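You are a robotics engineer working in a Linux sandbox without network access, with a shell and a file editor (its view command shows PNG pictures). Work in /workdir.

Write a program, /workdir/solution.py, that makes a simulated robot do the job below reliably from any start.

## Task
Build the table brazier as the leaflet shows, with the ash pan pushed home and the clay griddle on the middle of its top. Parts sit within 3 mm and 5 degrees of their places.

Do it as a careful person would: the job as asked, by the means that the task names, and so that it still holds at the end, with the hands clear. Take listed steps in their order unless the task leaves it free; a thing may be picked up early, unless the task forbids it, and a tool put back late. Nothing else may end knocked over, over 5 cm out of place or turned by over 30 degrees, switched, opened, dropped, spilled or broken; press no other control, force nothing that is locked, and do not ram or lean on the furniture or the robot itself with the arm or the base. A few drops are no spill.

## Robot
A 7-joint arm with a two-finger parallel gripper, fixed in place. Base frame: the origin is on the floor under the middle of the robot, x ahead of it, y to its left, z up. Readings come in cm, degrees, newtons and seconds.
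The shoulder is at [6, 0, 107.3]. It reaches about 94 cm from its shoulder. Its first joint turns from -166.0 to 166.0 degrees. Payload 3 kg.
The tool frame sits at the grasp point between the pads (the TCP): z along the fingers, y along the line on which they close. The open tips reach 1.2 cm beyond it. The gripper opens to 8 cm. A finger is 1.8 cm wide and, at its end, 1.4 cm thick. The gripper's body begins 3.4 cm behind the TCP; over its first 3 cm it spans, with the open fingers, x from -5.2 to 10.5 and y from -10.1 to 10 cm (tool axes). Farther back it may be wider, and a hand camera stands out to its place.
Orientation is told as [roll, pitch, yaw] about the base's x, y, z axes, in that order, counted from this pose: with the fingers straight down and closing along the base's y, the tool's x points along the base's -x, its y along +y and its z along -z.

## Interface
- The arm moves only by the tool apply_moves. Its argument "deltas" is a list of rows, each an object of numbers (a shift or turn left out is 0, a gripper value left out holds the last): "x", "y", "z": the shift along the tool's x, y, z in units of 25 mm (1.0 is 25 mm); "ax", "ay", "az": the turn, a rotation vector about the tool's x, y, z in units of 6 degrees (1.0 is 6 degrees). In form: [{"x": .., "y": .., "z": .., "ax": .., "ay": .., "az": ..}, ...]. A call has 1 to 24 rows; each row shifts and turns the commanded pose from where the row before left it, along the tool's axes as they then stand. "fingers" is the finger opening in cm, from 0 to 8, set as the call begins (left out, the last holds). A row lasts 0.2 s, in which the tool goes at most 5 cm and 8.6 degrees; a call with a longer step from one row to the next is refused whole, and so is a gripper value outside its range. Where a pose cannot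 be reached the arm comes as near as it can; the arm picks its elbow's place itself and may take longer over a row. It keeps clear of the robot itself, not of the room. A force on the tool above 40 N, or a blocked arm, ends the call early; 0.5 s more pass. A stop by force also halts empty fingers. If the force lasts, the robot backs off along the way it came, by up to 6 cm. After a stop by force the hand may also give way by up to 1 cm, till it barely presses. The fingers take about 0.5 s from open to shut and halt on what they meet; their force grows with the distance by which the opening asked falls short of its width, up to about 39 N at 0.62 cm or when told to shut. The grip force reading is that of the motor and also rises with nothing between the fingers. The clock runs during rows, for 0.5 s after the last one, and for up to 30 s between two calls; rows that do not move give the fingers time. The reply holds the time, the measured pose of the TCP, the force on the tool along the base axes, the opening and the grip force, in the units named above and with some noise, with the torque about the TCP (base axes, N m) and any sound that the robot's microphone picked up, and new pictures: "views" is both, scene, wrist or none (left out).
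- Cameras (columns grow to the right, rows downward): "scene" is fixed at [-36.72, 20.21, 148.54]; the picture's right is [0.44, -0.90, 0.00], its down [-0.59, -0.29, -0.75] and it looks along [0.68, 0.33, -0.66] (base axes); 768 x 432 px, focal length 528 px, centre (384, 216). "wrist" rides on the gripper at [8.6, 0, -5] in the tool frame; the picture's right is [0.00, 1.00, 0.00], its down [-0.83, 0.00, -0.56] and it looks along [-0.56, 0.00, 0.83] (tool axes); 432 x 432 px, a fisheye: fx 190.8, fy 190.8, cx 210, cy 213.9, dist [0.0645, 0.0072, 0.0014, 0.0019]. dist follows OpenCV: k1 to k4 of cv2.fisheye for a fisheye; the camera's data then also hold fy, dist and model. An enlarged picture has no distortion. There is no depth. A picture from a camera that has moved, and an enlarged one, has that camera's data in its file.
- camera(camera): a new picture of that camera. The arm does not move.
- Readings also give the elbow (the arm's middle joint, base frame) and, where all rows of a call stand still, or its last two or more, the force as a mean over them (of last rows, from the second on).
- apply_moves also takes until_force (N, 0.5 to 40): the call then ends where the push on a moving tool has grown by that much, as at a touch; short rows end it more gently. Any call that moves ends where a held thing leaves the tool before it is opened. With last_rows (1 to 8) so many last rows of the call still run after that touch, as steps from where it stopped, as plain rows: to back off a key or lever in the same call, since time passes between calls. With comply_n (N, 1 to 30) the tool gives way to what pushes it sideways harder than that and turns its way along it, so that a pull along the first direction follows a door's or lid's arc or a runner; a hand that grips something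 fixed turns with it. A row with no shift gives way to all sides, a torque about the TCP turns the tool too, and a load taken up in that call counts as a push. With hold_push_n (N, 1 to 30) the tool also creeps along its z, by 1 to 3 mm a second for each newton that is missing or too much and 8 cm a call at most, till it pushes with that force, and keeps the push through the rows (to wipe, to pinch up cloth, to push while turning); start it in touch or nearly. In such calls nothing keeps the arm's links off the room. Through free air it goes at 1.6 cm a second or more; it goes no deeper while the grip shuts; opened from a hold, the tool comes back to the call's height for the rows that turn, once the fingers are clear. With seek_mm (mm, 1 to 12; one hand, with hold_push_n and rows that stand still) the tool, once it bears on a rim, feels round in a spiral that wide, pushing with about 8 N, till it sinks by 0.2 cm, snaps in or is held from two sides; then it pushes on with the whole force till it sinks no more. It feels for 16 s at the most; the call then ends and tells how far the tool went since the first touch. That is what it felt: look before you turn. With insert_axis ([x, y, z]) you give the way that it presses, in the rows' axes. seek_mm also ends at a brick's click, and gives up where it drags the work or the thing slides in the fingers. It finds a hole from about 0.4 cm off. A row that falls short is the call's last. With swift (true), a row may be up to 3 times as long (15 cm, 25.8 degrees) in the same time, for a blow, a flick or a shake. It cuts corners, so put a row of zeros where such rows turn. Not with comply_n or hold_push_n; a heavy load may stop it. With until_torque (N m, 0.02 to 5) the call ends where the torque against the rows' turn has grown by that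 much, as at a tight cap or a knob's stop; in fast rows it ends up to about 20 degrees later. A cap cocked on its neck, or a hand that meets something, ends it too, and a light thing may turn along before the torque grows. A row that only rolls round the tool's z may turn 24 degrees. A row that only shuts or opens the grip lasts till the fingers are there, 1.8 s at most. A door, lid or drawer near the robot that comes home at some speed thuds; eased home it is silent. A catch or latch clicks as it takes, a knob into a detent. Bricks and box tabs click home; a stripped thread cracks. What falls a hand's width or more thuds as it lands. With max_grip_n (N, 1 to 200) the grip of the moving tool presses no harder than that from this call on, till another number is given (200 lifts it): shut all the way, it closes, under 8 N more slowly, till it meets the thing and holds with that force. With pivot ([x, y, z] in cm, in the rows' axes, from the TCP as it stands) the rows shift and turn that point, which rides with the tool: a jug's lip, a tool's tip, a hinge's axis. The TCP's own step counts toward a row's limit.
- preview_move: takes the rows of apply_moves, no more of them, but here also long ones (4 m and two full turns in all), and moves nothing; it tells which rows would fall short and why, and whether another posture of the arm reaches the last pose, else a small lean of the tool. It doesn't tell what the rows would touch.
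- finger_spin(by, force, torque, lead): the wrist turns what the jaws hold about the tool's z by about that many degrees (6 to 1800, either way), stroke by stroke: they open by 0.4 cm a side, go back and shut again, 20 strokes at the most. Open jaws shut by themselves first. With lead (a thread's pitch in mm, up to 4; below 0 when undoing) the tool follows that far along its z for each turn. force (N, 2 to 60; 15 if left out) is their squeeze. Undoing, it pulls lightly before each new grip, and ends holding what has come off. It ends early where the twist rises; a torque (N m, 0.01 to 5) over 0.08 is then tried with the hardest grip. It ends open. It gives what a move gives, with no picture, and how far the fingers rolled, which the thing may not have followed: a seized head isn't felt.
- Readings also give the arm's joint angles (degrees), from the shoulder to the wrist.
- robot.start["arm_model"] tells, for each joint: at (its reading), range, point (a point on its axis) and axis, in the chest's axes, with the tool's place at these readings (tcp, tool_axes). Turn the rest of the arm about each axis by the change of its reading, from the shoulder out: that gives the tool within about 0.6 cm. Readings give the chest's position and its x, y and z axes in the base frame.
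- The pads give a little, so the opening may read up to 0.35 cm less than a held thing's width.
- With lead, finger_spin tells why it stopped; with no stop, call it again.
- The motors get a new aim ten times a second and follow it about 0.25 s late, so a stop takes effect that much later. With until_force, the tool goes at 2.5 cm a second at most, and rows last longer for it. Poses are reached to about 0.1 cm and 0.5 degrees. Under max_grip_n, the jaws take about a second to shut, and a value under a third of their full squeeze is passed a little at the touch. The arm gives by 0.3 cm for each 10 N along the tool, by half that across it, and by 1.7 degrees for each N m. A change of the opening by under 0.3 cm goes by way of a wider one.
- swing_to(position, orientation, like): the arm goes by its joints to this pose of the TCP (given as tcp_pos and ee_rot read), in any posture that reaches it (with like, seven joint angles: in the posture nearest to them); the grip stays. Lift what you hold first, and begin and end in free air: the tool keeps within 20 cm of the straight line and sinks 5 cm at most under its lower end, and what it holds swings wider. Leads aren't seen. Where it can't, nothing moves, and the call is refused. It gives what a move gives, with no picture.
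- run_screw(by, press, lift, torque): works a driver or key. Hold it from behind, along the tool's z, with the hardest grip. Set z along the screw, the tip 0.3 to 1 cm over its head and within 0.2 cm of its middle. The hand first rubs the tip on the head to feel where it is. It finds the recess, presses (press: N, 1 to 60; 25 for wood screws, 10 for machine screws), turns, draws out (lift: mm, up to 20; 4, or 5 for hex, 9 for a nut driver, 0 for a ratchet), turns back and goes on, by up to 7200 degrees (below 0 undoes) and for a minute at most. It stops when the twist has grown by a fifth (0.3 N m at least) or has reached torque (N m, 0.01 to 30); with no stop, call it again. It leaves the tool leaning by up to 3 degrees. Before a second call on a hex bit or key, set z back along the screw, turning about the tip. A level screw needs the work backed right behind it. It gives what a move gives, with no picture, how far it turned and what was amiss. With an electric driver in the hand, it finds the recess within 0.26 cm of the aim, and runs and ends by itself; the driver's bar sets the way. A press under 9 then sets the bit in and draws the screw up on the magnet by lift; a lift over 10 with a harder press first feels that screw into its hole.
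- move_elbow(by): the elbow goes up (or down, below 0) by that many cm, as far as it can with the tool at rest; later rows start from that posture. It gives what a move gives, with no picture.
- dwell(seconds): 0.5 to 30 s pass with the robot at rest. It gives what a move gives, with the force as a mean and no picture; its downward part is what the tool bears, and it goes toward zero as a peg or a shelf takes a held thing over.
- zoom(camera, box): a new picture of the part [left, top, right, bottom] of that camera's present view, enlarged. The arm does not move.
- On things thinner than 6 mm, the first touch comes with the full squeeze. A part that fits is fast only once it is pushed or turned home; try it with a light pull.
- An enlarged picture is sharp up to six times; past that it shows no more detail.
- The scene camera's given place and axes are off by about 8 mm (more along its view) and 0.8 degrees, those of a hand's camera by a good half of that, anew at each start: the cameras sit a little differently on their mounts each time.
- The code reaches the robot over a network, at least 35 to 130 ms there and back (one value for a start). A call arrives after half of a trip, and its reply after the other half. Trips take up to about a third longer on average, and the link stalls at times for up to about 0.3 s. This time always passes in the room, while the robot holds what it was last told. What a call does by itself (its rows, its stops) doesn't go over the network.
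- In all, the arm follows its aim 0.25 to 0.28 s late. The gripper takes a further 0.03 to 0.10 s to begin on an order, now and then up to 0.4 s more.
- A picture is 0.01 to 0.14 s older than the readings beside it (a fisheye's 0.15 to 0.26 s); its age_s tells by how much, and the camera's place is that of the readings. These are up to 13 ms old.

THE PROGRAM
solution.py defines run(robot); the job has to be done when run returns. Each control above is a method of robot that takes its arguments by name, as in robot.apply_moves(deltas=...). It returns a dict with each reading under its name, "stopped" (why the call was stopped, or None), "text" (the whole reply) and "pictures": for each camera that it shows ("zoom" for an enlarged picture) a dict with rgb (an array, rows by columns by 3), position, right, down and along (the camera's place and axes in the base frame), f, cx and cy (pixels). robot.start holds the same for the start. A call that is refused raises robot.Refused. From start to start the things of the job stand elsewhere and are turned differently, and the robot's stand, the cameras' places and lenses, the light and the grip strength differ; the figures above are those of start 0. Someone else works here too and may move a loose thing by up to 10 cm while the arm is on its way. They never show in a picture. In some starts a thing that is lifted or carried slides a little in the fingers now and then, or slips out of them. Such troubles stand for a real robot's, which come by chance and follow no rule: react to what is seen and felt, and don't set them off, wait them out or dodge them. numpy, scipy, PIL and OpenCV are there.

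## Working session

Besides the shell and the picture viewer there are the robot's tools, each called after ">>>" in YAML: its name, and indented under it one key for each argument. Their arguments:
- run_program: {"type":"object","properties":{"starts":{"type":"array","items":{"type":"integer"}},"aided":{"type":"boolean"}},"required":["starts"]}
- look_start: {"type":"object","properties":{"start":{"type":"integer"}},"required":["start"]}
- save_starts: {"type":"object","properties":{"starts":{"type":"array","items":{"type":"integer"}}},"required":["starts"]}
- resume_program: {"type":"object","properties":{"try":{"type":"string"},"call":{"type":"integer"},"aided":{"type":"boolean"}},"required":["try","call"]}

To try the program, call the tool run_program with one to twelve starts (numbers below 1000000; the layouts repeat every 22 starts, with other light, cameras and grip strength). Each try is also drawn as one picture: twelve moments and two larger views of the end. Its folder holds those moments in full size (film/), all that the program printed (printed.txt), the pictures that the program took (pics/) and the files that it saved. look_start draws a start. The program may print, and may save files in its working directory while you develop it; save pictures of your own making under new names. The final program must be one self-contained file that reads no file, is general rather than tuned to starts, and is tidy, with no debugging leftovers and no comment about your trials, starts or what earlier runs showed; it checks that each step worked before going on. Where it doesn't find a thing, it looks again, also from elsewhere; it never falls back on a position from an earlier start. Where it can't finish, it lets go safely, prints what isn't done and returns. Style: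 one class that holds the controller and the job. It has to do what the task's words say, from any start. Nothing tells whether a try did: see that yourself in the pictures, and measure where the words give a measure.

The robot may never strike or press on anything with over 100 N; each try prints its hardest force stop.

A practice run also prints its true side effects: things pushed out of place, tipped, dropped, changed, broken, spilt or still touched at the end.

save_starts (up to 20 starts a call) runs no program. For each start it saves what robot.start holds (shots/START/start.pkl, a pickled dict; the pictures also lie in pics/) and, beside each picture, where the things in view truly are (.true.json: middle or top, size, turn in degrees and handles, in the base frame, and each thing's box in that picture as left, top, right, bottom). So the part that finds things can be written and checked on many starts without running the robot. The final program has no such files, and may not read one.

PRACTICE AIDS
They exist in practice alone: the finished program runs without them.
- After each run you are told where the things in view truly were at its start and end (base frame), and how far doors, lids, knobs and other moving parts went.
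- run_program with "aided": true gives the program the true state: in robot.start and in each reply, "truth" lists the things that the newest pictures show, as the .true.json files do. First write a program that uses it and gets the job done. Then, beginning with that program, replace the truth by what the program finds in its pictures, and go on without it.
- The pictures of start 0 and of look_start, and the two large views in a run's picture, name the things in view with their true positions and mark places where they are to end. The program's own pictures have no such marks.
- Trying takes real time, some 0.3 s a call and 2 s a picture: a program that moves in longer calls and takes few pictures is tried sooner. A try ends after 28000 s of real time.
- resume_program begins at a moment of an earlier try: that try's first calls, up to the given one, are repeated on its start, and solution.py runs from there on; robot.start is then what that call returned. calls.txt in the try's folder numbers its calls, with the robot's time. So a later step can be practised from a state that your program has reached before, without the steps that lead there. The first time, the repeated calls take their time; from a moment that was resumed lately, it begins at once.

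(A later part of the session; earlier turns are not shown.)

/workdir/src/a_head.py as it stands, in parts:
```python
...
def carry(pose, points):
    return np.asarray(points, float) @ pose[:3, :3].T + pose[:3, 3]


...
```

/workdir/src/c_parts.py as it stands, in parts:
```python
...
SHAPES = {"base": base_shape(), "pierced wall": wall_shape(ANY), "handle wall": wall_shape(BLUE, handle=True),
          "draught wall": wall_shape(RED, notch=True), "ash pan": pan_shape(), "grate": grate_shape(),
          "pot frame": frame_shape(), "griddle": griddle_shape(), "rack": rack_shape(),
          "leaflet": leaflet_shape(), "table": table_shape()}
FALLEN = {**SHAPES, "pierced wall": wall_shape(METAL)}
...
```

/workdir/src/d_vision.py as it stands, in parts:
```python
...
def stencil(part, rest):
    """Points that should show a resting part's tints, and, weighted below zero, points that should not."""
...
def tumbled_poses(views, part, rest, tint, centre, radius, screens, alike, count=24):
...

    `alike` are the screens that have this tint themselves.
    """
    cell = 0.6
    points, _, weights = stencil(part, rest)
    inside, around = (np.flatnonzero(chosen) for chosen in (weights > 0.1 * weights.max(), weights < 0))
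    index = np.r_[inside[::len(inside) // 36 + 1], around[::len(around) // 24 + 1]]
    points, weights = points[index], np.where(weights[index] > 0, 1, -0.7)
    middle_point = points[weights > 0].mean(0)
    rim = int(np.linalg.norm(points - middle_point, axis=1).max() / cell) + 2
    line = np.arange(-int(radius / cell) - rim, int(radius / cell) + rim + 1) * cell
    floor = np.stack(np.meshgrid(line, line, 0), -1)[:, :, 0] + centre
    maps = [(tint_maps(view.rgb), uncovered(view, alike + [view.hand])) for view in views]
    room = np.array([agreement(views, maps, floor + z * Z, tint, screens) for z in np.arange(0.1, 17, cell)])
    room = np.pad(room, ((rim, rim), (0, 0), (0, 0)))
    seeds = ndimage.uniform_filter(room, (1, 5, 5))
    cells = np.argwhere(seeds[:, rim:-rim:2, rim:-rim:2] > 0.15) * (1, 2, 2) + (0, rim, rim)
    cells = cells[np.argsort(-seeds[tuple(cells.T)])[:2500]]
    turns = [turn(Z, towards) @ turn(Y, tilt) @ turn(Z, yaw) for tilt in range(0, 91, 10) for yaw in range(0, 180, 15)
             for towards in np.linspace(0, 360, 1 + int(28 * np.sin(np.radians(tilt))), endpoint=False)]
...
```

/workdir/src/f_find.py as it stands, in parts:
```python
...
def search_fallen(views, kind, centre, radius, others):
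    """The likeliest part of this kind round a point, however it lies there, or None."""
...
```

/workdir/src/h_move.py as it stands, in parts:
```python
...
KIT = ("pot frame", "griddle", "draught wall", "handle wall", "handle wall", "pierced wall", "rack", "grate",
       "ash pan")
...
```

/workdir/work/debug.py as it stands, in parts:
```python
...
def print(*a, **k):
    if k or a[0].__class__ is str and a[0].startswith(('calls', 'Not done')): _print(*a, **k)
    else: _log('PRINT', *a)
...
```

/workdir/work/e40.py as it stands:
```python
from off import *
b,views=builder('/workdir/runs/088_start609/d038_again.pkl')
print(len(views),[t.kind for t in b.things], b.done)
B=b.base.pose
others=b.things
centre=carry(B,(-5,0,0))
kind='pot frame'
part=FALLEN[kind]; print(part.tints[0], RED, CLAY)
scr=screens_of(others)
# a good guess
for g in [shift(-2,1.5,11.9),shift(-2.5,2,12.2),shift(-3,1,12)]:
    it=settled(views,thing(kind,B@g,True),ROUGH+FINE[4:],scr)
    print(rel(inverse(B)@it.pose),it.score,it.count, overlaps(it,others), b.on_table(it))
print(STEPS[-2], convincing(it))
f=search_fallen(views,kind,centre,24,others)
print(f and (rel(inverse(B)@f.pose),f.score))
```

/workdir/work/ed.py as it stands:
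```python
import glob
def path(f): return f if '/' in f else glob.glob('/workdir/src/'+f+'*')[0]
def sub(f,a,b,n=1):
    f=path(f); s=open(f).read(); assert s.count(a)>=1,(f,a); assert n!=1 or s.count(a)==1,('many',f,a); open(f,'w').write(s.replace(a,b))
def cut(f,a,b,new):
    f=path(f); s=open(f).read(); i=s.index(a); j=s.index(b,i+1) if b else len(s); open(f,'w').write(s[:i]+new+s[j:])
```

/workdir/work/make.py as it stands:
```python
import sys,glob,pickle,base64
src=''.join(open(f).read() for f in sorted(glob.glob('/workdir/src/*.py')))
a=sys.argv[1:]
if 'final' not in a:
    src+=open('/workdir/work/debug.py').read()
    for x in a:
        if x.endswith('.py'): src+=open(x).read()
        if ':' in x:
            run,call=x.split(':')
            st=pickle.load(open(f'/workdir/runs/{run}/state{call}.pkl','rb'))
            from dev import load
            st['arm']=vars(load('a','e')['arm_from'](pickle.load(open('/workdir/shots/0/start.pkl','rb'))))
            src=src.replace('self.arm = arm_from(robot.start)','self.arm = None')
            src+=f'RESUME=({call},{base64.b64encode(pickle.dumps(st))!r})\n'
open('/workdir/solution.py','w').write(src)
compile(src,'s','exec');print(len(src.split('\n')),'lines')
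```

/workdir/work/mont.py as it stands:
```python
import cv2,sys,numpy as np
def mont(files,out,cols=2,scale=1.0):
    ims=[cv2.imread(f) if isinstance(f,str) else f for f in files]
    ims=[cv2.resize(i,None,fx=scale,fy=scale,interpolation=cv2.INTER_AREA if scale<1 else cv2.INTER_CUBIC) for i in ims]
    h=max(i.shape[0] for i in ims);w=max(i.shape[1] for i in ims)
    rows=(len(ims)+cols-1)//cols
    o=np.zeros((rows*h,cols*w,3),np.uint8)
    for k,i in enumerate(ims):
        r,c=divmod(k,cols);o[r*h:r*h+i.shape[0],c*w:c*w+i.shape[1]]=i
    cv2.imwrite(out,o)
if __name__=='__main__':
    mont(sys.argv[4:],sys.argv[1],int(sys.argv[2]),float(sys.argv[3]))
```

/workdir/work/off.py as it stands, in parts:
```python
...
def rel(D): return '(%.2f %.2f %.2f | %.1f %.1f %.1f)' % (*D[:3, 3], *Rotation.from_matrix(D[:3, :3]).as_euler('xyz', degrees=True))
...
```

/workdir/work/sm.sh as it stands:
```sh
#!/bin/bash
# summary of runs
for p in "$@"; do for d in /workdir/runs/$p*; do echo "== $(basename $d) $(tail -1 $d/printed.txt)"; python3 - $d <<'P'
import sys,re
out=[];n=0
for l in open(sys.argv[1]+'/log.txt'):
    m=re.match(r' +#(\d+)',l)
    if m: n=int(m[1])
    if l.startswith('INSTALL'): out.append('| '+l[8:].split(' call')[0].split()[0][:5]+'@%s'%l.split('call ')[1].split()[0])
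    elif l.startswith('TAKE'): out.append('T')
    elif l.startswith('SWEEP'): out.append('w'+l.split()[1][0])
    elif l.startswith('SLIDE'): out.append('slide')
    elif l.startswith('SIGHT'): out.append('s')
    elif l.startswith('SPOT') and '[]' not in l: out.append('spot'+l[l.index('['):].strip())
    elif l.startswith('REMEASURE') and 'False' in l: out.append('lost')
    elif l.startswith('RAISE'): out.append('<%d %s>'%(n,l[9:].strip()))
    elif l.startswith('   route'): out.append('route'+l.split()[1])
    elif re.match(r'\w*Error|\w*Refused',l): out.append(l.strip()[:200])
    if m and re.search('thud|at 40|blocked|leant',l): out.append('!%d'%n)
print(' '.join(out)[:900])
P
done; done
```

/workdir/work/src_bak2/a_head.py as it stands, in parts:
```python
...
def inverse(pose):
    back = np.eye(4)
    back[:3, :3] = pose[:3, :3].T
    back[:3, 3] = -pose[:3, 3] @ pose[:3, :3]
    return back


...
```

```bash
cd /workdir/src && cat c_parts.py | sed -n 1,200p
```

```text
# ---------------------------------------------------------------- the kit

FLOOR, POST_TOP, PIN_TOP = 1.8, 10.9, 11.9     # heights on the base, from the table
GROOVE = 6.6                                   # from the base's middle to a wall's plane
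WALL_HEIGHT, LEDGE = 9.0, 3.8                  # from a wall's lower edge
SHEET = 0.12                                   # half a wall's thickness
HANDLE_OUT, HANDLE_UP = 1.7, 6.8
RACK_FLOOR, RACK_TOP, RACK_SLOTS = 0.8, 2.2, (-6.0, -2.75, 0.45, 5.05)
FRAME_HEIGHT = 2.1
WALL_WEIGHT = 2.3                              # newtons, of the heaviest
UPRIGHT = turn(X, 90)
QUARTERS = [turn(Z, angle) for angle in (0, 90, 180, 270)]


def fourfold(corner):
    return [tuple(carry(quarter, (*point, 0))[:2]) for quarter in QUARTERS for point in corner]


def rounded_square(half, radius):
    return fourfold(circle(half - radius, half - radius, radius, 8)[:3])


def base_shape():
    """Origin on the table amid the posts; the apron points along -y."""
    plate = rounded_square(7.8, 0.8)
    plate[9:9] = [(-5, -7.8), (-5, -10.5), (5, -10.5), (5, -7.8)]
    solids = [prism(plate, 1.2, FLOOR - 0.02, IRON, blocks=[(-7.8, 7.8, -7.8, 7.8), (-5, 5, -10.5, -7.8)])]
    for quarter in QUARTERS:
        solids += [block(5.8, 7.39, 5.8, 7.39, FLOOR, POST_TOP - 0.01, IRON, place=quarter, ends=(1,)),
                   prism(circle(6.95, 6.95, 0.3, 12), POST_TOP, PIN_TOP - 0.12, ANY, place=quarter, ends=(1,))]
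    return shape(*solids)


def wall_shape(tint, notch=False, handle=False):
    """Origin amid the lower edge, z up, y towards the outside. Bare steel mirrors, so its top edge shines."""
    plate = [(6, 0), (6.3, 0.6), (6.3, WALL_HEIGHT), (-6.3, WALL_HEIGHT), (-6.3, 0.6), (-6, 0)]
    blocks = None
    if notch:
        plate += [(-4.3, 0), (-4.3, 3), (4.3, 3), (4.3, 0)]
        blocks = [(-6.3, 6.3, 3, WALL_HEIGHT), (-6.3, -4.3, 0, 3), (4.3, 6.3, 0, 3)]
    solids = [prism(plate, -SHEET, SHEET, tint, place=UPRIGHT, blocks=blocks)]
    if tint == ANY:
        solids.append(block(-6.3, 6.3, -SHEET, SHEET, WALL_HEIGHT + 0.002, WALL_HEIGHT + 0.004, SHINE))
    if handle:
        rod = circle(0, 0, 0.17, 12)
        solids += [block(-4, 4, -1.5, -0.1, LEDGE - 0.25, LEDGE, tint),
                   prism(rod, -2.1, 2.1, METAL, place=shift(0, HANDLE_OUT, HANDLE_UP) @ turn(Y, 90), ends=())]
        solids += [prism(rod, 0.1, 1.3, METAL, place=shift(x, 0, HANDLE_UP) @ turn(X, -90), ends=())
                   for x in (-2.5, 2.5)]
    return shape(*solids)


def cornered(wall):
    """A wall with the short edges across its corners: all that tells how it sits when it is seen edge on."""
    def across(z, faces, shade):
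        edges = [[(side * 6.3, y, z), (side * 6.3, y + 0.01, z), *(unit(np.array(pair, float)) * (side, 1, 1))]
                 for side in (1, -1) for y in np.linspace(-0.03, 0.02, 8) for pair in faces]
        return Record(edges=np.array(edges), tint=shade, boxes=[(4 * Z, 4 * Z)])
    corners = shape(across(WALL_HEIGHT, [(X, Z), (X, -Z)], ANY), across(0.6, [(5 * X + Z, 2 * X - Z)], wall.tints[0]))
    return joined(wall, corners, np.eye(4))


def pan_shape():
    """Origin under the middle of the front plate's back; the tray lies along +y."""
    return shape(block(-3.98, 3.98, 0, 12.03, 0, 2.32, METAL), block(-4.8, 4.8, -0.22, 0, 0, 3.4, RED),
                 block(-0.65, 0.65, -2.72, -0.22, 0.5, 2.48, BROWN))


def grate_shape():
    """The fin stands along x."""
    slots = [rectangle(x - 0.4, x + 0.4, y, y + 4.2) for x in np.arange(-3, 4) * 1.5 for y in (-5, 0.8)]
    return shape(prism(fourfold([(6.3, 5.65), (5.65, 5.65), (5.65, 6.3)]), 0, 0.4, IRON, holes=slots),
                 block(-1.3, 1.3, -0.48, 0.48, 0.4, 3, IRON, ends=(1,)), spacing=0.4)


def frame_shape():
    holes = [rounded_square(5.2, 0.3)] + [circle(x, y, 0.4, 12) for x, y in fourfold([(6.95, 6.95)])]
    bands = [(-7.8, 7.8, 5.2, 7.8), (-7.8, 7.8, -7.8, -5.2), (5.2, 7.8, -5.2, 5.2), (-7.8, -5.2, -5.2, 5.2)]
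    return shape(prism(rounded_square(7.8, 0.5), 0, 0.3, RED, holes=holes, blocks=bands),
                 *[block(5.32, 7.68, -0.28, 0.28, 0.3, FRAME_HEIGHT - 0.03, RED, place=quarter, ends=(1,))
                   for quarter in QUARTERS])


def griddle_shape():
    """The lugs stand on the x axis."""
    dish = [(-x, x, -y, y) for x, y in ((8.0, 2.1), (7.1, 4.2), (5.8, 5.8), (4.2, 7.1), (2.1, 8.0))]
    rim = prism(circle(0, 0, 8.3, 90), 1.25, 1.28, CLAY, blocks=dish)
    rim.boxes.append(((-5.2, -5.2, 0), (5.2, 5.2, 1.2)))
    return shape(rim, *[block(7.25, 8.1, -1.5, 1.5, 1.3, 2.95, CLAY, place=half, ends=(1,)) for half in QUARTERS[::2]])


def rack_shape():
    ribs = [block(-7.46, 7.46, y + side - 0.28, y + side + 0.28, RACK_FLOOR, RACK_TOP, ANY, ends=(1,))
            for y in RACK_SLOTS for side in (-0.48, 0.48)]
    return shape(block(-7.5, 7.5, -8, 8, 0, RACK_FLOOR, ANY), *ribs, spacing=0.6)


def leaflet_shape():
    """Origin amid the lower edge; the board lies in the x-y plane and faces +z."""
    return shape(block(-21, 21, 0, 30, -0.3, 0, PAPER), spacing=1.0)


def table_shape():
    """Origin on the front edge, which alone is drawn; y points inwards."""
    front = Record(edges=np.array([[(-45, 0, 0), (45, 0, 0), -Y, Z]], float), tint=ANY,
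                   boxes=[((-99, 0, -75), (99, 199, 0))])
    return shape(front, spacing=1.0)


SHAPES = {"base": base_shape(), "pierced wall": wall_shape(ANY), "handle wall": wall_shape(BLUE, handle=True),
          "draught wall": wall_shape(RED, notch=True), "ash pan": pan_shape(), "grate": grate_shape(),
          "pot frame": frame_shape(), "griddle": griddle_shape(), "rack": rack_shape(),
          "leaflet": leaflet_shape(), "table": table_shape()}
FALLEN = {**SHAPES, "pierced wall": wall_shape(METAL)}
HOLES = np.array([(1.4 * column, 0, z) for z in (5.5, 7.0) for column in range(-3, 4)])
VENTS = shape(*[prism(circle(x, z, 0.28, 8)[::-1], -SHEET, SHEET, ANY, place=UPRIGHT) for x, _, z in HOLES])
LEAFLET = shift(3, 20.3, 0.45) @ turn(X, 60.6)      # where it leans, seen from the base
```

```bash
cd /workdir/src && cat l_job.py
```

```text
    # ------------------------------------------------------------ the job

    def offset(self, item, place):
        """How far an item is from a place; sixteen degrees count for a centimetre."""
        goals = [thing(item.kind, self.base.pose @ place @ twin) for twin in SYMMETRY[item.kind]]
        return min(max(np.linalg.norm(middle(item) - middle(goal)), gap(goal.pose, item.pose)[1] / 16)
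                   for goal in goals)

    def at_home(self, item, place):
        return self.offset(item, place) < TOLERANCES.get(item.kind, 0.3)

    def in_the_way(self, item, place):
        return clearance(blocks_of([item]), blocks_of([thing(item.kind, self.base.pose @ place)])) < 0.1

    def slides(self, item):
        """The ways in which an item may be slid: pushed lengthwise as it leans (True) or borne on (False)."""
        if not item.kind.endswith("wall"):
            return [False] * (item.kind in ("grate", "ash pan") and not self.on_base(item))
        handle_up = item.kind == "handle wall" and item.pose[2, 1] > 0.9
        leans = item.fallen and abs(item.pose[2, 1]) < 0.985 and not handle_up
        return [True] * bool(leans) + [False] * bool(lies_flat(item))

    def advance(self, item, place, views):
        """Takes an item to its place, or else to where it can be taken from."""
        if item.kind == "ash pan" and item.placed:
            return self.push_home(item)
        goals = [place]
        if place is WALL_PLACES["right"]:      # the other side may serve for the time being
            if any(self.in_the_way(other, place) for other in self.others(item) if other.kind == item.kind):
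                goals = [] if item.placed else [WALL_PLACES["left"]]
            elif lies(item):
                goals.append(WALL_PLACES["left"])
        options = [self.fittings(item, [goal]) for goal in goals]
        for need, sideways in ((0.7, False), (0.3, False), (0.3, True), (0.1, True), (0.02, True))[item.fallen:]:
            usable = [[grip for grip in grips if grip.merit > need and (sideways or grip.feel or not grip.short)]
                      for grips in options]
            for grips in filter(None, usable):
                grip = self.best_grip(item, grips, need)
                if grip:
                    self.take(item, grip, views)
                    return self.fit_in(grip.place)
            grips = sum(usable, [])
            for leans in self.slides(item) if grips else ():
                slide = self.slide_for(item, grips, need, leans)
                if slide:
                    return self.slide(item, *slide, views)
            stopover = grips and self.stopover_for(item, grips, need)
            if stopover:
                self.take(item, stopover[0], views)
                return self.put_down(stopover[1])
        for need, leans in product((0.5, 0.1), self.slides(item)):
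            slide = lifts_for(item) and self.slide_for(item, lifts_for(item), need, leans)
            if slide:
                return self.slide(item, *slide, views)
        self.stuck = item
        raise RuntimeError(f"the hand cannot get at the {item.kind}")

    def choose(self, kind, place):
        """The item of this kind to work on next: one that is begun or in the way, else the easiest to take."""
        def waiting():
            return [item for item in self.things if item.kind == kind]

        def trouble(item):
            merit = self.holds(item, [item.pose], grips_for(item)).max()
            return (item is self.stuck,
                    2 * lies(item) - 4 * item.placed - 8 * self.in_the_way(item, place) - np.clip(merit, -0.5, 1))

        if not waiting():
            self.survey([])
        if not waiting():
            self.dropped = thing(kind, self.base.pose @ place)
            raise RuntimeError(f"the {kind} is nowhere to be seen")
        return min(waiting(), key=trouble)

    def recover(self):
        """Frees the hand after a mishap."""
        try:
            if self.held:
                self.put_back()
            self.step(4 * Z, 0.8, until_force=10, fingers=min(8.0, self.reply["grip_width"] + 1.5))
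        except self.troubles as mishap:
            print(mishap)

    def work_on(self, kind, place):
        """Looks at a part of this kind and takes it a step nearer to its place. Tells whether it sits there already."""
        self.untwist()
        if self.dropped:
            self.find_again()
        item = self.choose(kind, place)
        views = self.locate(item, place)
        self.ground = footprint(self.ground, self.things)
        if not self.at_home(item, place):
            self.advance(item, place, views)
            self.stuck = None
            return False
        self.base.part, self.things = joined(self.base.part, item.part, place), self.others(item)
        self.done.append(kind)
        return True

    def take_stock(self):
        self.survey(self.calibrate())
        self.ground = footprint([], self.things)
        return True

    def persist(self, work, *details):
        """Repeats a piece of work till it tells of success, or the same mishap keeps coming. Tells which it was."""
        mishaps = []
        for _ in range(ROUNDS):
            try:
                if work(*details):
                    return True
            except self.troubles as mishap:
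                print(mishap)
                mishaps.append(str(mishap))
                self.recover()
                if mishaps.count(mishaps[-1]) == PATIENCE:
                    break
        return False

    def build(self):
        if not (self.persist(self.take_stock) and all(self.persist(self.work_on, *step) for step in STEPS)):
            print("Not done:", ", ".join(kind for kind, _ in STEPS[len(self.done):]))


def run(robot):
    Builder(robot).build()
```

```bash
cd /workdir/work && rm -rf src_bak15 && cp -r ../src src_bak15 && cat > p1.py <<'E'
from ed import *
sub('d','''    middle_point = points[weights > 0].mean(0)
''','''    middle_point = points[weights > 0].mean(0)
    if np.linalg.norm(points[weights > 0] - middle_point, axis=1).min() > 4:      # a ring is sought by one of its sides
        middle_point = carry(rest, part.boxes[0].mean(0))
''')
E
python3 p1.py && python3 make.py >/dev/null; cat >> e40.py <<'E'
for k in SHAPES:
    if k in KIT:
        p,_,w=stencil(FALLEN[k],np.eye(4)); ins=np.flatnonzero(w>0.1*w.max()); q=p[ins[::len(ins)//36+1]]
        print(k, np.linalg.norm(q-q.mean(0),axis=1).min().round(2))
t=time.process_time()
f=search_fallen(views[:3],kind,centre,14,others)
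print(f and (rel(inverse(B)@f.pose),f.score), time.process_time()-t)
E
python3 e40.py | tail -11; cat dev.py
```

```text
       [ 0. ,  0. ,  0. ,  1. ]])) 0.5
('(-2.29 2.10 10.84 | -0.2 0.0 -90.9)', np.float64(0.9044516829533116))
pierced wall 1.32
handle wall 1.07
draught wall 0.73
ash pan 0.48
grate 0.4
pot frame 5.55
griddle 1.03
rack 1.26
('(-2.29 2.09 10.86 | 0.0 0.2 -1.0)', np.float64(0.9144927536231884)) 3.271852686000001
import sys,pickle,glob,os
sys.path.insert(0,'/workdir/work')
from mont import mont
def load(*names):
    g={}
    src=''.join(open(f).read() for f in sorted(glob.glob('/workdir/src/*.py')) if not names or os.path.basename(f)[0] in names)
    exec(compile(src,'src','exec'),g)
    return g
```

```bash
cd /workdir/work && python3 make.py 088_start609:250 && cat make.py | head -50
```

```text
2370 lines
import sys,glob,pickle,base64
src=''.join(open(f).read() for f in sorted(glob.glob('/workdir/src/*.py')))
a=sys.argv[1:]
if 'final' not in a:
    src+=open('/workdir/work/debug.py').read()
    for x in a:
        if x.endswith('.py'): src+=open(x).read()
        if ':' in x:
            run,call=x.split(':')
            st=pickle.load(open(f'/workdir/runs/{run}/state{call}.pkl','rb'))
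            from dev import load
            st['arm']=vars(load('a','e')['arm_from'](pickle.load(open('/workdir/shots/0/start.pkl','rb'))))
            src=src.replace('self.arm = arm_from(robot.start)','self.arm = None')
            src+=f'RESUME=({call},{base64.b64encode(pickle.dumps(st))!r})\n'
open('/workdir/solution.py','w').write(src)
compile(src,'s','exec');print(len(src.split('\n')),'lines')
```

>>> resume_program:
  try: "088_start609"
  call: 250

```text
start 609: the program ran to its end; ended at 620 s after 67 calls; force stops 0; side effects: none; picture: runs/089_start609/film.png
truly, at the start (base frame, cm): pierced wall middle [58.3, 7.0, 79.3], turned -52.0 degrees; handle wall middle [60.9, 9.0, 79.3], turned -52.0 degrees; handle wall middle [76.1, 12.4, 75.5], turned -45.0 degrees; draught wall middle [55.7, 5.0, 79.3], turned -52.0 degrees; ash pan middle [72.2, -6.4, 75.7], turned -41.0 degrees; fire grate middle [91.9, 16.8, 75.5], turned -114.0 degrees; pot frame middle [44.9, 50.6, 75.0], turned -45.0 degrees; clay griddle middle [33.3, 35.6, 75.5], turned -25.0 degrees; brazier base middle [51.4, 25.2, 79.9], turned -45.0 degrees; wall rack middle [60.5, 8.8, 75.1], turned -52.0 degrees
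truly, at the end (base frame, cm): handle wall middle [57.0, 21.3, 80.3], turned -135.0 degrees; handle wall middle [47.5, 30.8, 80.3], turned 45.0 degrees; draught wall middle [47.6, 21.4, 80.3], turned -45.0 degrees; ash pan middle [50.8, 24.5, 77.5], turned -46.0 degrees; fire grate middle [52.4, 26.2, 81.1], turned -45.0 degrees; pot frame middle [52.3, 26.2, 85.9], turned -45.0 degrees; clay griddle middle [52.3, 26.2, 88.5], turned -46.0 degrees; brazier base middle [51.3, 25.2, 79.9], turned -45.0 degrees; wall rack middle [60.5, 8.7, 75.1], turned -52.0 degrees; brazier leaflet middle [75.6, 45.2, 87.3], turned -45.0 degrees
calls 317 t 620.3 real 144 cpu 22
```

```bash
cd /workdir/work && python3 make.py
```

```text
2369 lines
```

>>> run_program:
  starts: [617,618,619,620,621,622,623,624,625,626,627,628]

```text
start 617: the program ran to its end; ended at 586 s after 301 calls; force stops 0; side effects: none; picture: runs/090_start617/film.png
truly, at the start (base frame, cm): pierced wall middle [51.4, 36.1, 79.3], turned -3.0 degrees; handle wall middle [48.0, 56.4, 75.5], turned -115.0 degrees; handle wall middle [51.7, 43.9, 79.3], turned -3.0 degrees; draught wall middle [51.2, 32.7, 79.3], turned -3.0 degrees; ash pan middle [69.6, 36.3, 75.7], turned -6.0 degrees; fire grate middle [67.2, 59.0, 75.5], turned 82.0 degrees; pot frame middle [5.7, 60.2, 75.0], turned -90.0 degrees; clay griddle middle [13.0, 39.0, 75.5], turned 20.0 degrees; hinge fork middle [-10.7, 37.5, 76.8], turned 0.0 degrees; ring bracket middle [-11.1, 47.6, 75.7], turned 4.0 degrees; column sleeve middle [-20.0, 38.5, 77.7], turned 0.0 degrees
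truly, at the end (base frame, cm): handle wall middle [26.8, 45.4, 80.3], turned 90.0 degrees; handle wall middle [40.3, 45.4, 80.3], turned -90.0 degrees; draught wall middle [33.5, 38.9, 80.3], turned 0.0 degrees; ash pan middle [33.5, 43.4, 77.5], turned 0.0 degrees; fire grate middle [33.5, 45.5, 81.1], turned 0.0 degrees; pot frame middle [33.6, 45.5, 85.9], turned -90.0 degrees; clay griddle middle [33.6, 45.6, 88.5], turned 1.0 degrees; brazier base middle [33.5, 44.1, 79.9], turned 0.0 degrees; wall rack middle [51.5, 38.8, 75.1], turned -2.0 degrees; brazier leaflet middle [36.5, 75.4, 87.3], turned 0.0 degrees
calls 301 t 585.4 real 985 cpu 117

start 618: the program ran to its end; ended at 616 s after 298 calls; force stops 0; side effects: none; picture: runs/090_start618/film.png
truly, at the start (base frame, cm): pierced wall middle [47.3, 40.8, 79.3], turned -4.0 degrees; handle wall middle [44.5, 59.5, 75.5], turned -52.0 degrees; handle wall middle [47.9, 48.6, 79.3], turned -4.0 degrees; draught wall middle [47.0, 37.5, 79.3], turned -4.0 degrees; ash pan middle [63.4, 40.8, 75.7], turned 173.0 degrees; fire grate middle [62.5, 63.8, 75.5], turned 102.0 degrees; pot frame middle [6.0, 62.5, 75.0], turned 0.0 degrees; clay griddle middle [4.9, 42.5, 75.5], turned 106.0 degrees; wall rack middle [47.5, 43.6, 75.1], turned -4.0 degrees
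truly, at the end (base frame, cm): handle wall middle [35.3, 50.4, 80.3], turned -90.0 degrees; draught wall middle [28.5, 44.0, 80.3], turned 0.0 degrees; ash pan middle [28.5, 48.5, 77.5], turned 0.0 degrees; fire grate middle [28.6, 50.5, 81.1], turned 180.0 degrees; pot frame middle [28.4, 50.5, 85.9], turned 0.0 degrees; clay griddle middle [28.5, 50.4, 88.5], turned -179.0 degrees; brazier base middle [28.5, 49.2, 79.9], turned 0.0 degrees; wall rack middle [47.5, 43.6, 75.1], turned -4.0 degrees; brazier leaflet middle [31.5, 80.4, 87.3], turned 0.0 degrees
calls 298 t 616.2 real 1030 cpu 112

start 619: the program ran to its end; ended at 612 s after 302 calls; force stops 0; side effects: none; picture: runs/090_start619/film.png
truly, at the start (base frame, cm): pierced wall middle [42.1, 42.0, 79.3], turned -4.0 degrees; handle wall middle [42.4, 45.3, 79.3], turned -4.0 degrees; handle wall middle [39.5, 57.3, 75.6], turned -15.0 degrees; draught wall middle [41.9, 38.7, 79.3], turned -4.0 degrees; ash pan middle [59.0, 42.3, 75.7], turned -17.0 degrees; fire grate middle [56.9, 64.8, 75.5], turned -16.0 degrees; pot frame middle [1.0, 62.5, 75.0], turned 0.0 degrees; clay griddle middle [3.0, 44.0, 75.5], turned 20.0 degrees; wall rack middle [42.3, 44.8, 75.1], turned -4.0 degrees; brazier base middle [23.5, 49.1, 79.9], turned 0.0 degrees
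truly, at the end (base frame, cm): handle wall middle [30.2, 50.4, 80.3], turned -90.0 degrees; draught wall middle [23.6, 43.9, 80.3], turned 0.0 degrees; ash pan middle [23.5, 48.4, 77.5], turned 0.0 degrees; fire grate middle [23.5, 50.5, 81.1], turned 0.0 degrees; pot frame middle [23.5, 50.5, 85.9], turned 0.0 degrees; clay griddle middle [23.7, 50.4, 88.5], turned 0.0 degrees; brazier base middle [23.5, 49.1, 79.9], turned 0.0 degrees; wall rack middle [42.3, 44.6, 75.1], turned -4.0 degrees; brazier leaflet middle [26.5, 80.4, 87.3], turned 0.0 degrees
calls 302 t 611.8 real 1000 cpu 123

start 620: the program ran to its end; ended at 630 s after 321 calls; force stops 0; side effects: none; picture: runs/090_start620/film.png
truly, at the start (base frame, cm): pierced wall middle [43.0, 37.2, 79.3], turned 0.0 degrees; handle wall middle [31.1, 58.2, 75.5], turned -168.0 degrees; handle wall middle [42.8, 29.0, 75.8], turned 38.0 degrees; draught wall middle [43.0, 33.9, 79.3], turned 0.0 degrees; ash pan middle [58.5, 41.1, 75.7], turned 0.0 degrees; fire grate middle [56.0, 58.0, 75.5], turned 0.0 degrees; pot frame middle [1.0, 57.5, 75.0], turned 0.0 degrees; clay griddle middle [3.0, 39.0, 75.5], turned 20.0 degrees
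truly, at the end (base frame, cm): pierced wall middle [23.6, 52.1, 80.3], turned -1.0 degrees; handle wall middle [16.7, 45.7, 80.3], turned 89.0 degrees; handle wall middle [30.3, 45.4, 80.3], turned -91.0 degrees; draught wall middle [23.3, 39.1, 80.3], turned -1.0 degrees; ash pan middle [23.5, 43.5, 77.5], turned -1.0 degrees; fire grate middle [23.5, 45.7, 81.1], turned -1.0 degrees; pot frame middle [23.5, 45.5, 85.9], turned 0.0 degrees; clay griddle middle [23.6, 45.6, 88.5], turned -1.0 degrees; brazier base middle [23.5, 44.2, 79.9], turned -1.0 degrees; wall rack middle [43.0, 40.0, 75.1], turned 0.0 degrees; brazier leaflet middle [26.5, 75.4, 87.3], turned 0.0 degrees
calls 321 t 629.8 real 1001 cpu 105

start 621: the program ran to its end; ended at 571 s after 292 calls; force stops 0; side effects: none; picture: runs/090_start621/film.png
truly, at the start (base frame, cm): pierced wall middle [58.8, 4.4, 79.3], turned -44.0 degrees; handle wall middle [61.1, 6.7, 79.3], turned -44.0 degrees; handle wall middle [72.8, 18.9, 75.5], turned -99.0 degrees; draught wall middle [56.5, 2.0, 79.3], turned -44.0 degrees; ash pan middle [74.0, -3.1, 75.7], turned -36.0 degrees; fire grate middle [87.8, 8.8, 75.5], turned 143.0 degrees; pot frame middle [44.9, 50.6, 75.0], turned -45.0 degrees; clay griddle middle [33.2, 36.1, 75.5], turned -25.0 degrees; brazier base middle [51.4, 25.2, 79.9], turned -45.0 degrees; ring bracket middle [22.3, 59.2, 75.7], turned -41.0 degrees; hinge fork middle [15.4, 51.8, 76.8], turned -45.0 degrees; brazier leaflet middle [75.6, 45.2, 87.3], turned -45.0 degrees; column sleeve middle [9.5, 59.0, 77.7], turned -45.0 degrees
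truly, at the end (base frame, cm): handle wall middle [57.1, 21.4, 80.3], turned -135.0 degrees; handle wall middle [47.6, 30.9, 80.3], turned 45.0 degrees; draught wall middle [47.8, 21.5, 80.3], turned -45.0 degrees; ash pan middle [50.9, 24.7, 77.5], turned -45.0 degrees; fire grate middle [52.4, 26.2, 81.1], turned 135.0 degrees; pot frame middle [52.3, 26.2, 85.9], turned -45.0 degrees; clay griddle middle [52.3, 26.3, 88.5], turned -46.0 degrees; brazier base middle [51.4, 25.2, 79.9], turned -45.0 degrees; brazier leaflet middle [75.6, 45.2, 87.3], turned -45.0 degrees; wall rack middle [60.7, 6.4, 75.1], turned -43.0 degrees
calls 292 t 571.3 real 978 cpu 112

start 622: the program ran to its end; ended at 653 s after 308 calls; force stops 0; side effects: none; picture: runs/090_start622/film.png
truly, at the start (base frame, cm): pierced wall middle [51.8, 37.6, 79.3], turned -7.0 degrees; handle wall middle [65.8, 49.1, 75.5], turned -162.0 degrees; handle wall middle [51.4, 52.6, 75.6], turned 128.0 degrees; draught wall middle [51.4, 34.2, 79.3], turned -7.0 degrees; ash pan middle [70.3, 33.9, 75.7], turned -28.0 degrees; fire grate middle [69.3, 62.4, 75.5], turned 69.0 degrees; pot frame middle [11.0, 57.5, 75.0], turned 0.0 degrees; clay griddle middle [11.5, 38.1, 75.5], turned 166.0 degrees
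truly, at the end (base frame, cm): handle wall middle [40.2, 45.5, 80.3], turned -90.0 degrees; draught wall middle [33.5, 39.0, 80.3], turned 0.0 degrees; ash pan middle [33.4, 43.4, 77.5], turned 0.0 degrees; fire grate middle [33.5, 45.6, 81.1], turned 0.0 degrees; pot frame middle [33.4, 45.5, 85.9], turned 0.0 degrees; clay griddle middle [33.5, 45.5, 88.5], turned -179.0 degrees; brazier base middle [33.5, 44.1, 79.9], turned 0.0 degrees; wall rack middle [51.9, 40.3, 75.1], turned -6.0 degrees; brazier leaflet middle [36.5, 75.4, 87.3], turned 0.0 degrees
calls 308 t 652.2 real 1060 cpu 122

start 623: the program ran to its end; ended at 523 s after 279 calls; force stops 0; side effects: none; picture: runs/090_start623/film.png
truly, at the start (base frame, cm): pierced wall middle [48.1, 34.1, 79.3], turned -2.0 degrees; handle wall middle [45.5, 57.2, 75.5], turned -50.0 degrees; handle wall middle [48.3, 41.9, 79.3], turned -2.0 degrees; draught wall middle [48.0, 30.8, 79.3], turned -2.0 degrees; ash pan middle [63.4, 39.7, 75.7], turned -1.0 degrees; fire grate middle [62.6, 58.2, 75.5], turned 82.0 degrees; pot frame middle [6.0, 57.5, 75.0], turned 0.0 degrees; clay griddle middle [8.0, 39.0, 75.5], turned 20.0 degrees; wall rack middle [48.2, 36.9, 75.1], turned -2.0 degrees; brazier base middle [28.5, 44.1, 79.9], turned 0.0 degrees
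truly, at the end (base frame, cm): handle wall middle [21.8, 45.5, 80.3], turned 90.0 degrees; handle wall middle [35.2, 45.5, 80.3], turned -90.0 degrees; ash pan middle [28.6, 43.4, 77.5], turned 0.0 degrees; fire grate middle [28.5, 45.5, 81.1], turned 0.0 degrees; pot frame middle [28.5, 45.5, 85.9], turned 0.0 degrees; clay griddle middle [28.5, 45.5, 88.5], turned 1.0 degrees; brazier base middle [28.5, 44.1, 79.9], turned 0.0 degrees; brazier leaflet middle [31.5, 75.4, 87.3], turned 0.0 degrees; wall rack middle [48.1, 36.7, 75.1], turned -1.0 degrees
calls 279 t 523.4 real 901 cpu 96

start 624: the program ran to its end; ended at 716 s after 303 calls; force stops 0; side effects: none; picture: runs/090_start624/film.png
truly, at the start (base frame, cm): pierced wall middle [46.6, 36.6, 79.3], turned 2.0 degrees; handle wall middle [42.8, 56.7, 75.9], turned 88.0 degrees; handle wall middle [48.7, 52.0, 76.0], turned -111.0 degrees; draught wall middle [46.8, 33.3, 79.3], turned 2.0 degrees; ash pan middle [64.5, 46.7, 75.7], turned 12.0 degrees; fire grate middle [63.3, 64.9, 75.5], turned 92.0 degrees; pot frame middle [6.2, 55.9, 75.0], turned 178.0 degrees; clay griddle middle [8.0, 37.1, 75.5], turned 175.0 degrees
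truly, at the end (base frame, cm): pierced wall middle [28.3, 52.2, 80.3], turned 0.0 degrees; handle wall middle [39.7, 57.2, 75.8], turned 96.0 degrees; handle wall middle [46.7, 52.7, 75.5], turned -101.0 degrees; draught wall middle [47.4, 32.0, 79.3], turned 1.0 degrees; ash pan middle [64.5, 46.7, 75.7], turned 12.0 degrees; fire grate middle [63.3, 64.9, 75.5], turned 92.0 degrees; pot frame middle [6.2, 55.9, 75.0], turned 178.0 degrees; clay griddle middle [8.0, 37.1, 75.5], turned 175.0 degrees; brazier base middle [28.4, 44.2, 79.9], turned 0.0 degrees; brazier leaflet middle [31.5, 75.4, 87.3], turned 0.0 degrees; wall rack middle [47.3, 38.2, 75.1], turned 1.0 degrees
Not done: handle wall, handle wall, draught wall, ash pan, grate, pot frame, griddle
calls 303 t 715.5 real 1057 cpu 207

start 625: the program ran to its end; ended at 495 s after 268 calls; force stops 0; side effects: none; picture: runs/090_start625/film.png
truly, at the start (base frame, cm): pierced wall middle [41.3, 39.5, 79.3], turned 1.0 degrees; handle wall middle [40.9, 59.4, 75.5], turned 157.0 degrees; handle wall middle [41.3, 47.4, 79.3], turned 1.0 degrees; draught wall middle [41.4, 36.2, 79.3], turned 1.0 degrees; ash pan middle [58.5, 45.9, 75.7], turned 10.0 degrees; fire grate middle [59.1, 63.5, 75.5], turned 9.0 degrees; pot frame middle [1.0, 62.5, 75.0], turned 0.0 degrees; clay griddle middle [4.8, 43.1, 75.5], turned 87.0 degrees; wall rack middle [41.3, 42.3, 75.1], turned 1.0 degrees; brazier base middle [23.5, 49.1, 79.9], turned 0.0 degrees; brazier leaflet middle [26.5, 80.4, 87.3], turned 0.0 degrees
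truly, at the end (base frame, cm): handle wall middle [16.7, 50.6, 80.3], turned 90.0 degrees; handle wall middle [30.2, 50.5, 80.3], turned -90.0 degrees; draught wall middle [23.4, 44.0, 80.3], turned 0.0 degrees; ash pan middle [23.5, 48.5, 77.5], turned 0.0 degrees; fire grate middle [23.5, 50.6, 81.1], turned 0.0 degrees; pot frame middle [23.4, 50.5, 85.9], turned 0.0 degrees; clay griddle middle [23.4, 50.5, 88.5], turned -179.0 degrees; brazier base middle [23.5, 49.2, 79.9], turned 0.0 degrees; wall rack middle [41.3, 42.2, 75.1], turned 0.0 degrees; brazier leaflet middle [26.5, 80.4, 87.3], turned 0.0 degrees
calls 268 t 495.3 real 834 cpu 85

start 626: the program ran to its end; ended at 711 s after 340 calls; force stops 0; side effects: none; picture: runs/090_start626/film.png
truly, at the start (base frame, cm): pierced wall middle [54.8, 1.5, 79.3], turned -34.0 degrees; handle wall middle [75.9, 11.4, 75.5], turned 148.0 degrees; handle wall middle [59.2, 8.0, 79.3], turned -34.0 degrees; draught wall middle [52.9, -1.2, 79.3], turned -34.0 degrees; ash pan middle [70.1, -6.2, 75.7], turned -45.0 degrees; fire grate middle [92.7, 16.0, 75.5], turned -52.0 degrees; pot frame middle [41.4, 47.0, 75.0], turned -45.0 degrees; clay griddle middle [25.8, 35.6, 75.5], turned -122.0 degrees; brazier base middle [47.8, 21.7, 79.9], turned -45.0 degrees
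truly, at the end (base frame, cm): pierced wall middle [53.5, 27.2, 80.3], turned -45.0 degrees; handle wall middle [44.1, 27.4, 80.3], turned 45.0 degrees; handle wall middle [53.6, 17.8, 80.3], turned -135.0 degrees; draught wall middle [44.2, 18.0, 80.3], turned -45.0 degrees; ash pan middle [47.4, 21.2, 77.5], turned -45.0 degrees; fire grate middle [48.9, 22.7, 81.1], turned -45.0 degrees; pot frame middle [48.8, 22.6, 85.9], turned -45.0 degrees; clay griddle middle [48.9, 22.6, 88.5], turned -46.0 degrees; brazier base middle [47.8, 21.7, 79.9], turned -45.0 degrees; wall rack middle [56.3, 3.8, 75.1], turned -35.0 degrees; brazier leaflet middle [72.3, 41.5, 87.3], turned -45.0 degrees
calls 340 t 710.5 real 1081 cpu 137

start 627: the program ran to its end; ended at 650 s after 335 calls; force stops 0; side effects: none; picture: runs/090_start627/film.png
truly, at the start (base frame, cm): pierced wall middle [52.1, 34.1, 79.3], turned -3.0 degrees; handle wall middle [52.3, 37.4, 79.3], turned -3.0 degrees; handle wall middle [53.0, 56.4, 75.5], turned 153.0 degrees; draught wall middle [51.9, 30.8, 79.3], turned -3.0 degrees; ash pan middle [68.2, 36.7, 75.7], turned 169.0 degrees; fire grate middle [70.0, 58.6, 75.5], turned 15.0 degrees; pot frame middle [13.1, 56.8, 75.0], turned -5.0 degrees; clay griddle middle [9.9, 35.7, 75.5], turned -25.0 degrees; brazier base middle [33.5, 44.1, 79.9], turned 0.0 degrees; wall rack middle [52.3, 36.9, 75.1], turned -3.0 degrees
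truly, at the end (base frame, cm): handle wall middle [26.8, 45.5, 80.3], turned 90.0 degrees; draught wall middle [33.6, 39.0, 80.3], turned 0.0 degrees; ash pan middle [33.6, 43.5, 77.5], turned 0.0 degrees; fire grate middle [33.5, 45.6, 81.1], turned 0.0 degrees; pot frame middle [33.5, 45.6, 85.9], turned 0.0 degrees; clay griddle middle [33.6, 45.5, 88.5], turned 1.0 degrees; brazier base middle [33.5, 44.2, 79.9], turned 0.0 degrees; wall rack middle [52.3, 36.9, 75.1], turned -3.0 degrees; brazier leaflet middle [36.5, 75.4, 87.3], turned 0.0 degrees
calls 335 t 649.4 real 987 cpu 109

start 628: the program ran to its end; ended at 729 s after 355 calls; force stops 0; side effects: none; picture: runs/090_start628/film.png
truly, at the start (base frame, cm): pierced wall middle [42.0, 34.8, 79.3], turned 4.0 degrees; handle wall middle [41.7, 54.6, 75.5], turned -169.0 degrees; handle wall middle [41.5, 42.6, 79.3], turned 4.0 degrees; draught wall middle [42.2, 31.5, 79.3], turned 4.0 degrees; ash pan middle [58.9, 38.5, 75.7], turned -25.0 degrees; fire grate middle [58.0, 60.3, 75.5], turned 84.0 degrees; pot frame middle [0.0, 56.8, 75.0], turned -5.0 degrees; clay griddle middle [2.5, 34.5, 75.5], turned 110.0 degrees; brazier base middle [23.5, 44.1, 79.9], turned 0.0 degrees; hinge fork middle [-20.7, 37.5, 76.8], turned 0.0 degrees; ring bracket middle [-21.1, 47.6, 75.7], turned 4.0 degrees; column sleeve middle [-30.0, 38.5, 77.7], turned 0.0 degrees
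truly, at the end (base frame, cm): handle wall middle [30.3, 45.5, 80.3], turned -90.0 degrees; draught wall middle [23.5, 39.0, 80.3], turned 0.0 degrees; ash pan middle [23.4, 43.4, 77.5], turned 0.0 degrees; fire grate middle [23.5, 45.5, 81.1], turned 0.0 degrees; pot frame middle [23.4, 45.5, 85.9], turned 0.0 degrees; clay griddle middle [23.4, 45.5, 88.5], turned -179.0 degrees; brazier base middle [23.5, 44.1, 79.9], turned 0.0 degrees; wall rack middle [41.8, 37.5, 75.1], turned 4.0 degrees; brazier leaflet middle [25.4, 76.0, 87.3], turned -1.0 degrees
calls 355 t 728.7 real 1067 cpu 145
```

```bash
cd /workdir/work && ./sm.sh 090 2>&1 | cut -c1-420
```

```text
== 090_start617 calls 301 t 585.4 real 985 cpu 117
| pierc@20 T route-0.2 s | handl@46 T s wT | handl@78 slide T s s wT | draug@144 T s wT | ash@177 T s s | grate@212 slide T s s | pot@251 T s s | gridd@276 T s s
== 090_start618 calls 298 t 616.2 real 1030 cpu 112
| pierc@20 T s wT | handl@47 T s wT | handl@77 slide T s s | draug@122 T s | ash@147 T s T s s | grate@203 slide T s s | pot@248 T s s | gridd@274 T s s
== 090_start619 calls 302 t 611.8 real 1000 cpu 123
| pierc@20 T s wT | handl@52 T s wT | handl@83 slide T s s wT | draug@135 T s wT | ash@166 T s s | grate@200 slide T s s | pot@246 T s s | gridd@270 T s s
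== 090_start620 calls 321 t 629.8 real 1001 cpu 105
| pierc@20 T s wT lost | handl@54 T s s wT | handl@91 slide slide T s route-0.2 s | draug@145 T s | ash@175 T s s | grate@220 T s s | pot@249 T s s s | gridd@290 T s s
== 090_start621 calls 292 t 571.3 real 978 cpu 112
| pierc@20 T s wT | handl@48 T s wT | handl@77 T s s wT | draug@114 T s | ash@140 T s s | grate@176 slide T s s | pot@213 T s s s s | gridd@260 T s s
== 090_start622 calls 308 t 652.2 real 1060 cpu 122
| pierc@21 T s wT | handl@49 T s s T s wT | handl@109 T s s | draug@143 T s | ash@168 T s s | grate@206 slide slide T s s | pot@261 T s s | gridd@285 T s s
== 090_start623 calls 279 t 523.4 real 901 cpu 96
| pierc@20 T s | handl@47 T s wT | handl@77 slide T s s wT | draug@124 T s wT s wT | ash@163 T s s | grate@198 T s s | pot@224 T s s | gridd@250 T s s
== 090_start624 calls 303 t 715.5 real 1057 cpu 207
| pierc@21 T s | handl@55 T <65 take the handle wall slipped out of the fingers> slide lost T <97 take something came up with the handle wall> lost lost slide lost T <133 take something came up with the handle wall> lost T <158 take the handle wall slipped out of the fingers> slide lost T <191 take something came up with the handle wall> lost slide lost T <224 take the handle wall slipped out of the fingers> lost sli
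== 090_start625 calls 268 t 495.3 real 834 cpu 85
| pierc@20 T s | handl@47 T s wT | handl@75 T s s | draug@108 T s wT | ash@146 T s s | grate@180 slide T s s | pot@217 T s s | gridd@241 T s s
== 090_start626 calls 340 t 710.5 real 1081 cpu 137
| pierc@20 T s | handl@47 T s | handl@72 T s s wF s slide T s s | draug@167 T s | ash@193 T s s | grate@233 slide lost slide T s s | pot@287 T s s | gridd@314 T s s
== 090_start627 calls 335 t 649.4 real 987 cpu 109
| pierc@20 T s | handl@45 T s wT | handl@74 T s s wF s wF s | draug@134 T s wT | ash@166 T s T s s | grate@219 slide slide T s s | pot@288 T s s | gridd@312 T s s
== 090_start628 calls 355 t 728.7 real 1067 cpu 145
| pierc@20 T s wT | handl@51 T s wT | handl@80 slide slide slide T s s wT | draug@147 T s wT | ash@180 T lost <185 take the ash pan is no longer where it was> T s T <218 glide the ash pan slipped out of the fingers> T s T s s | grate@280 T s s | pot@306 T s s | gridd@331 T s s
```

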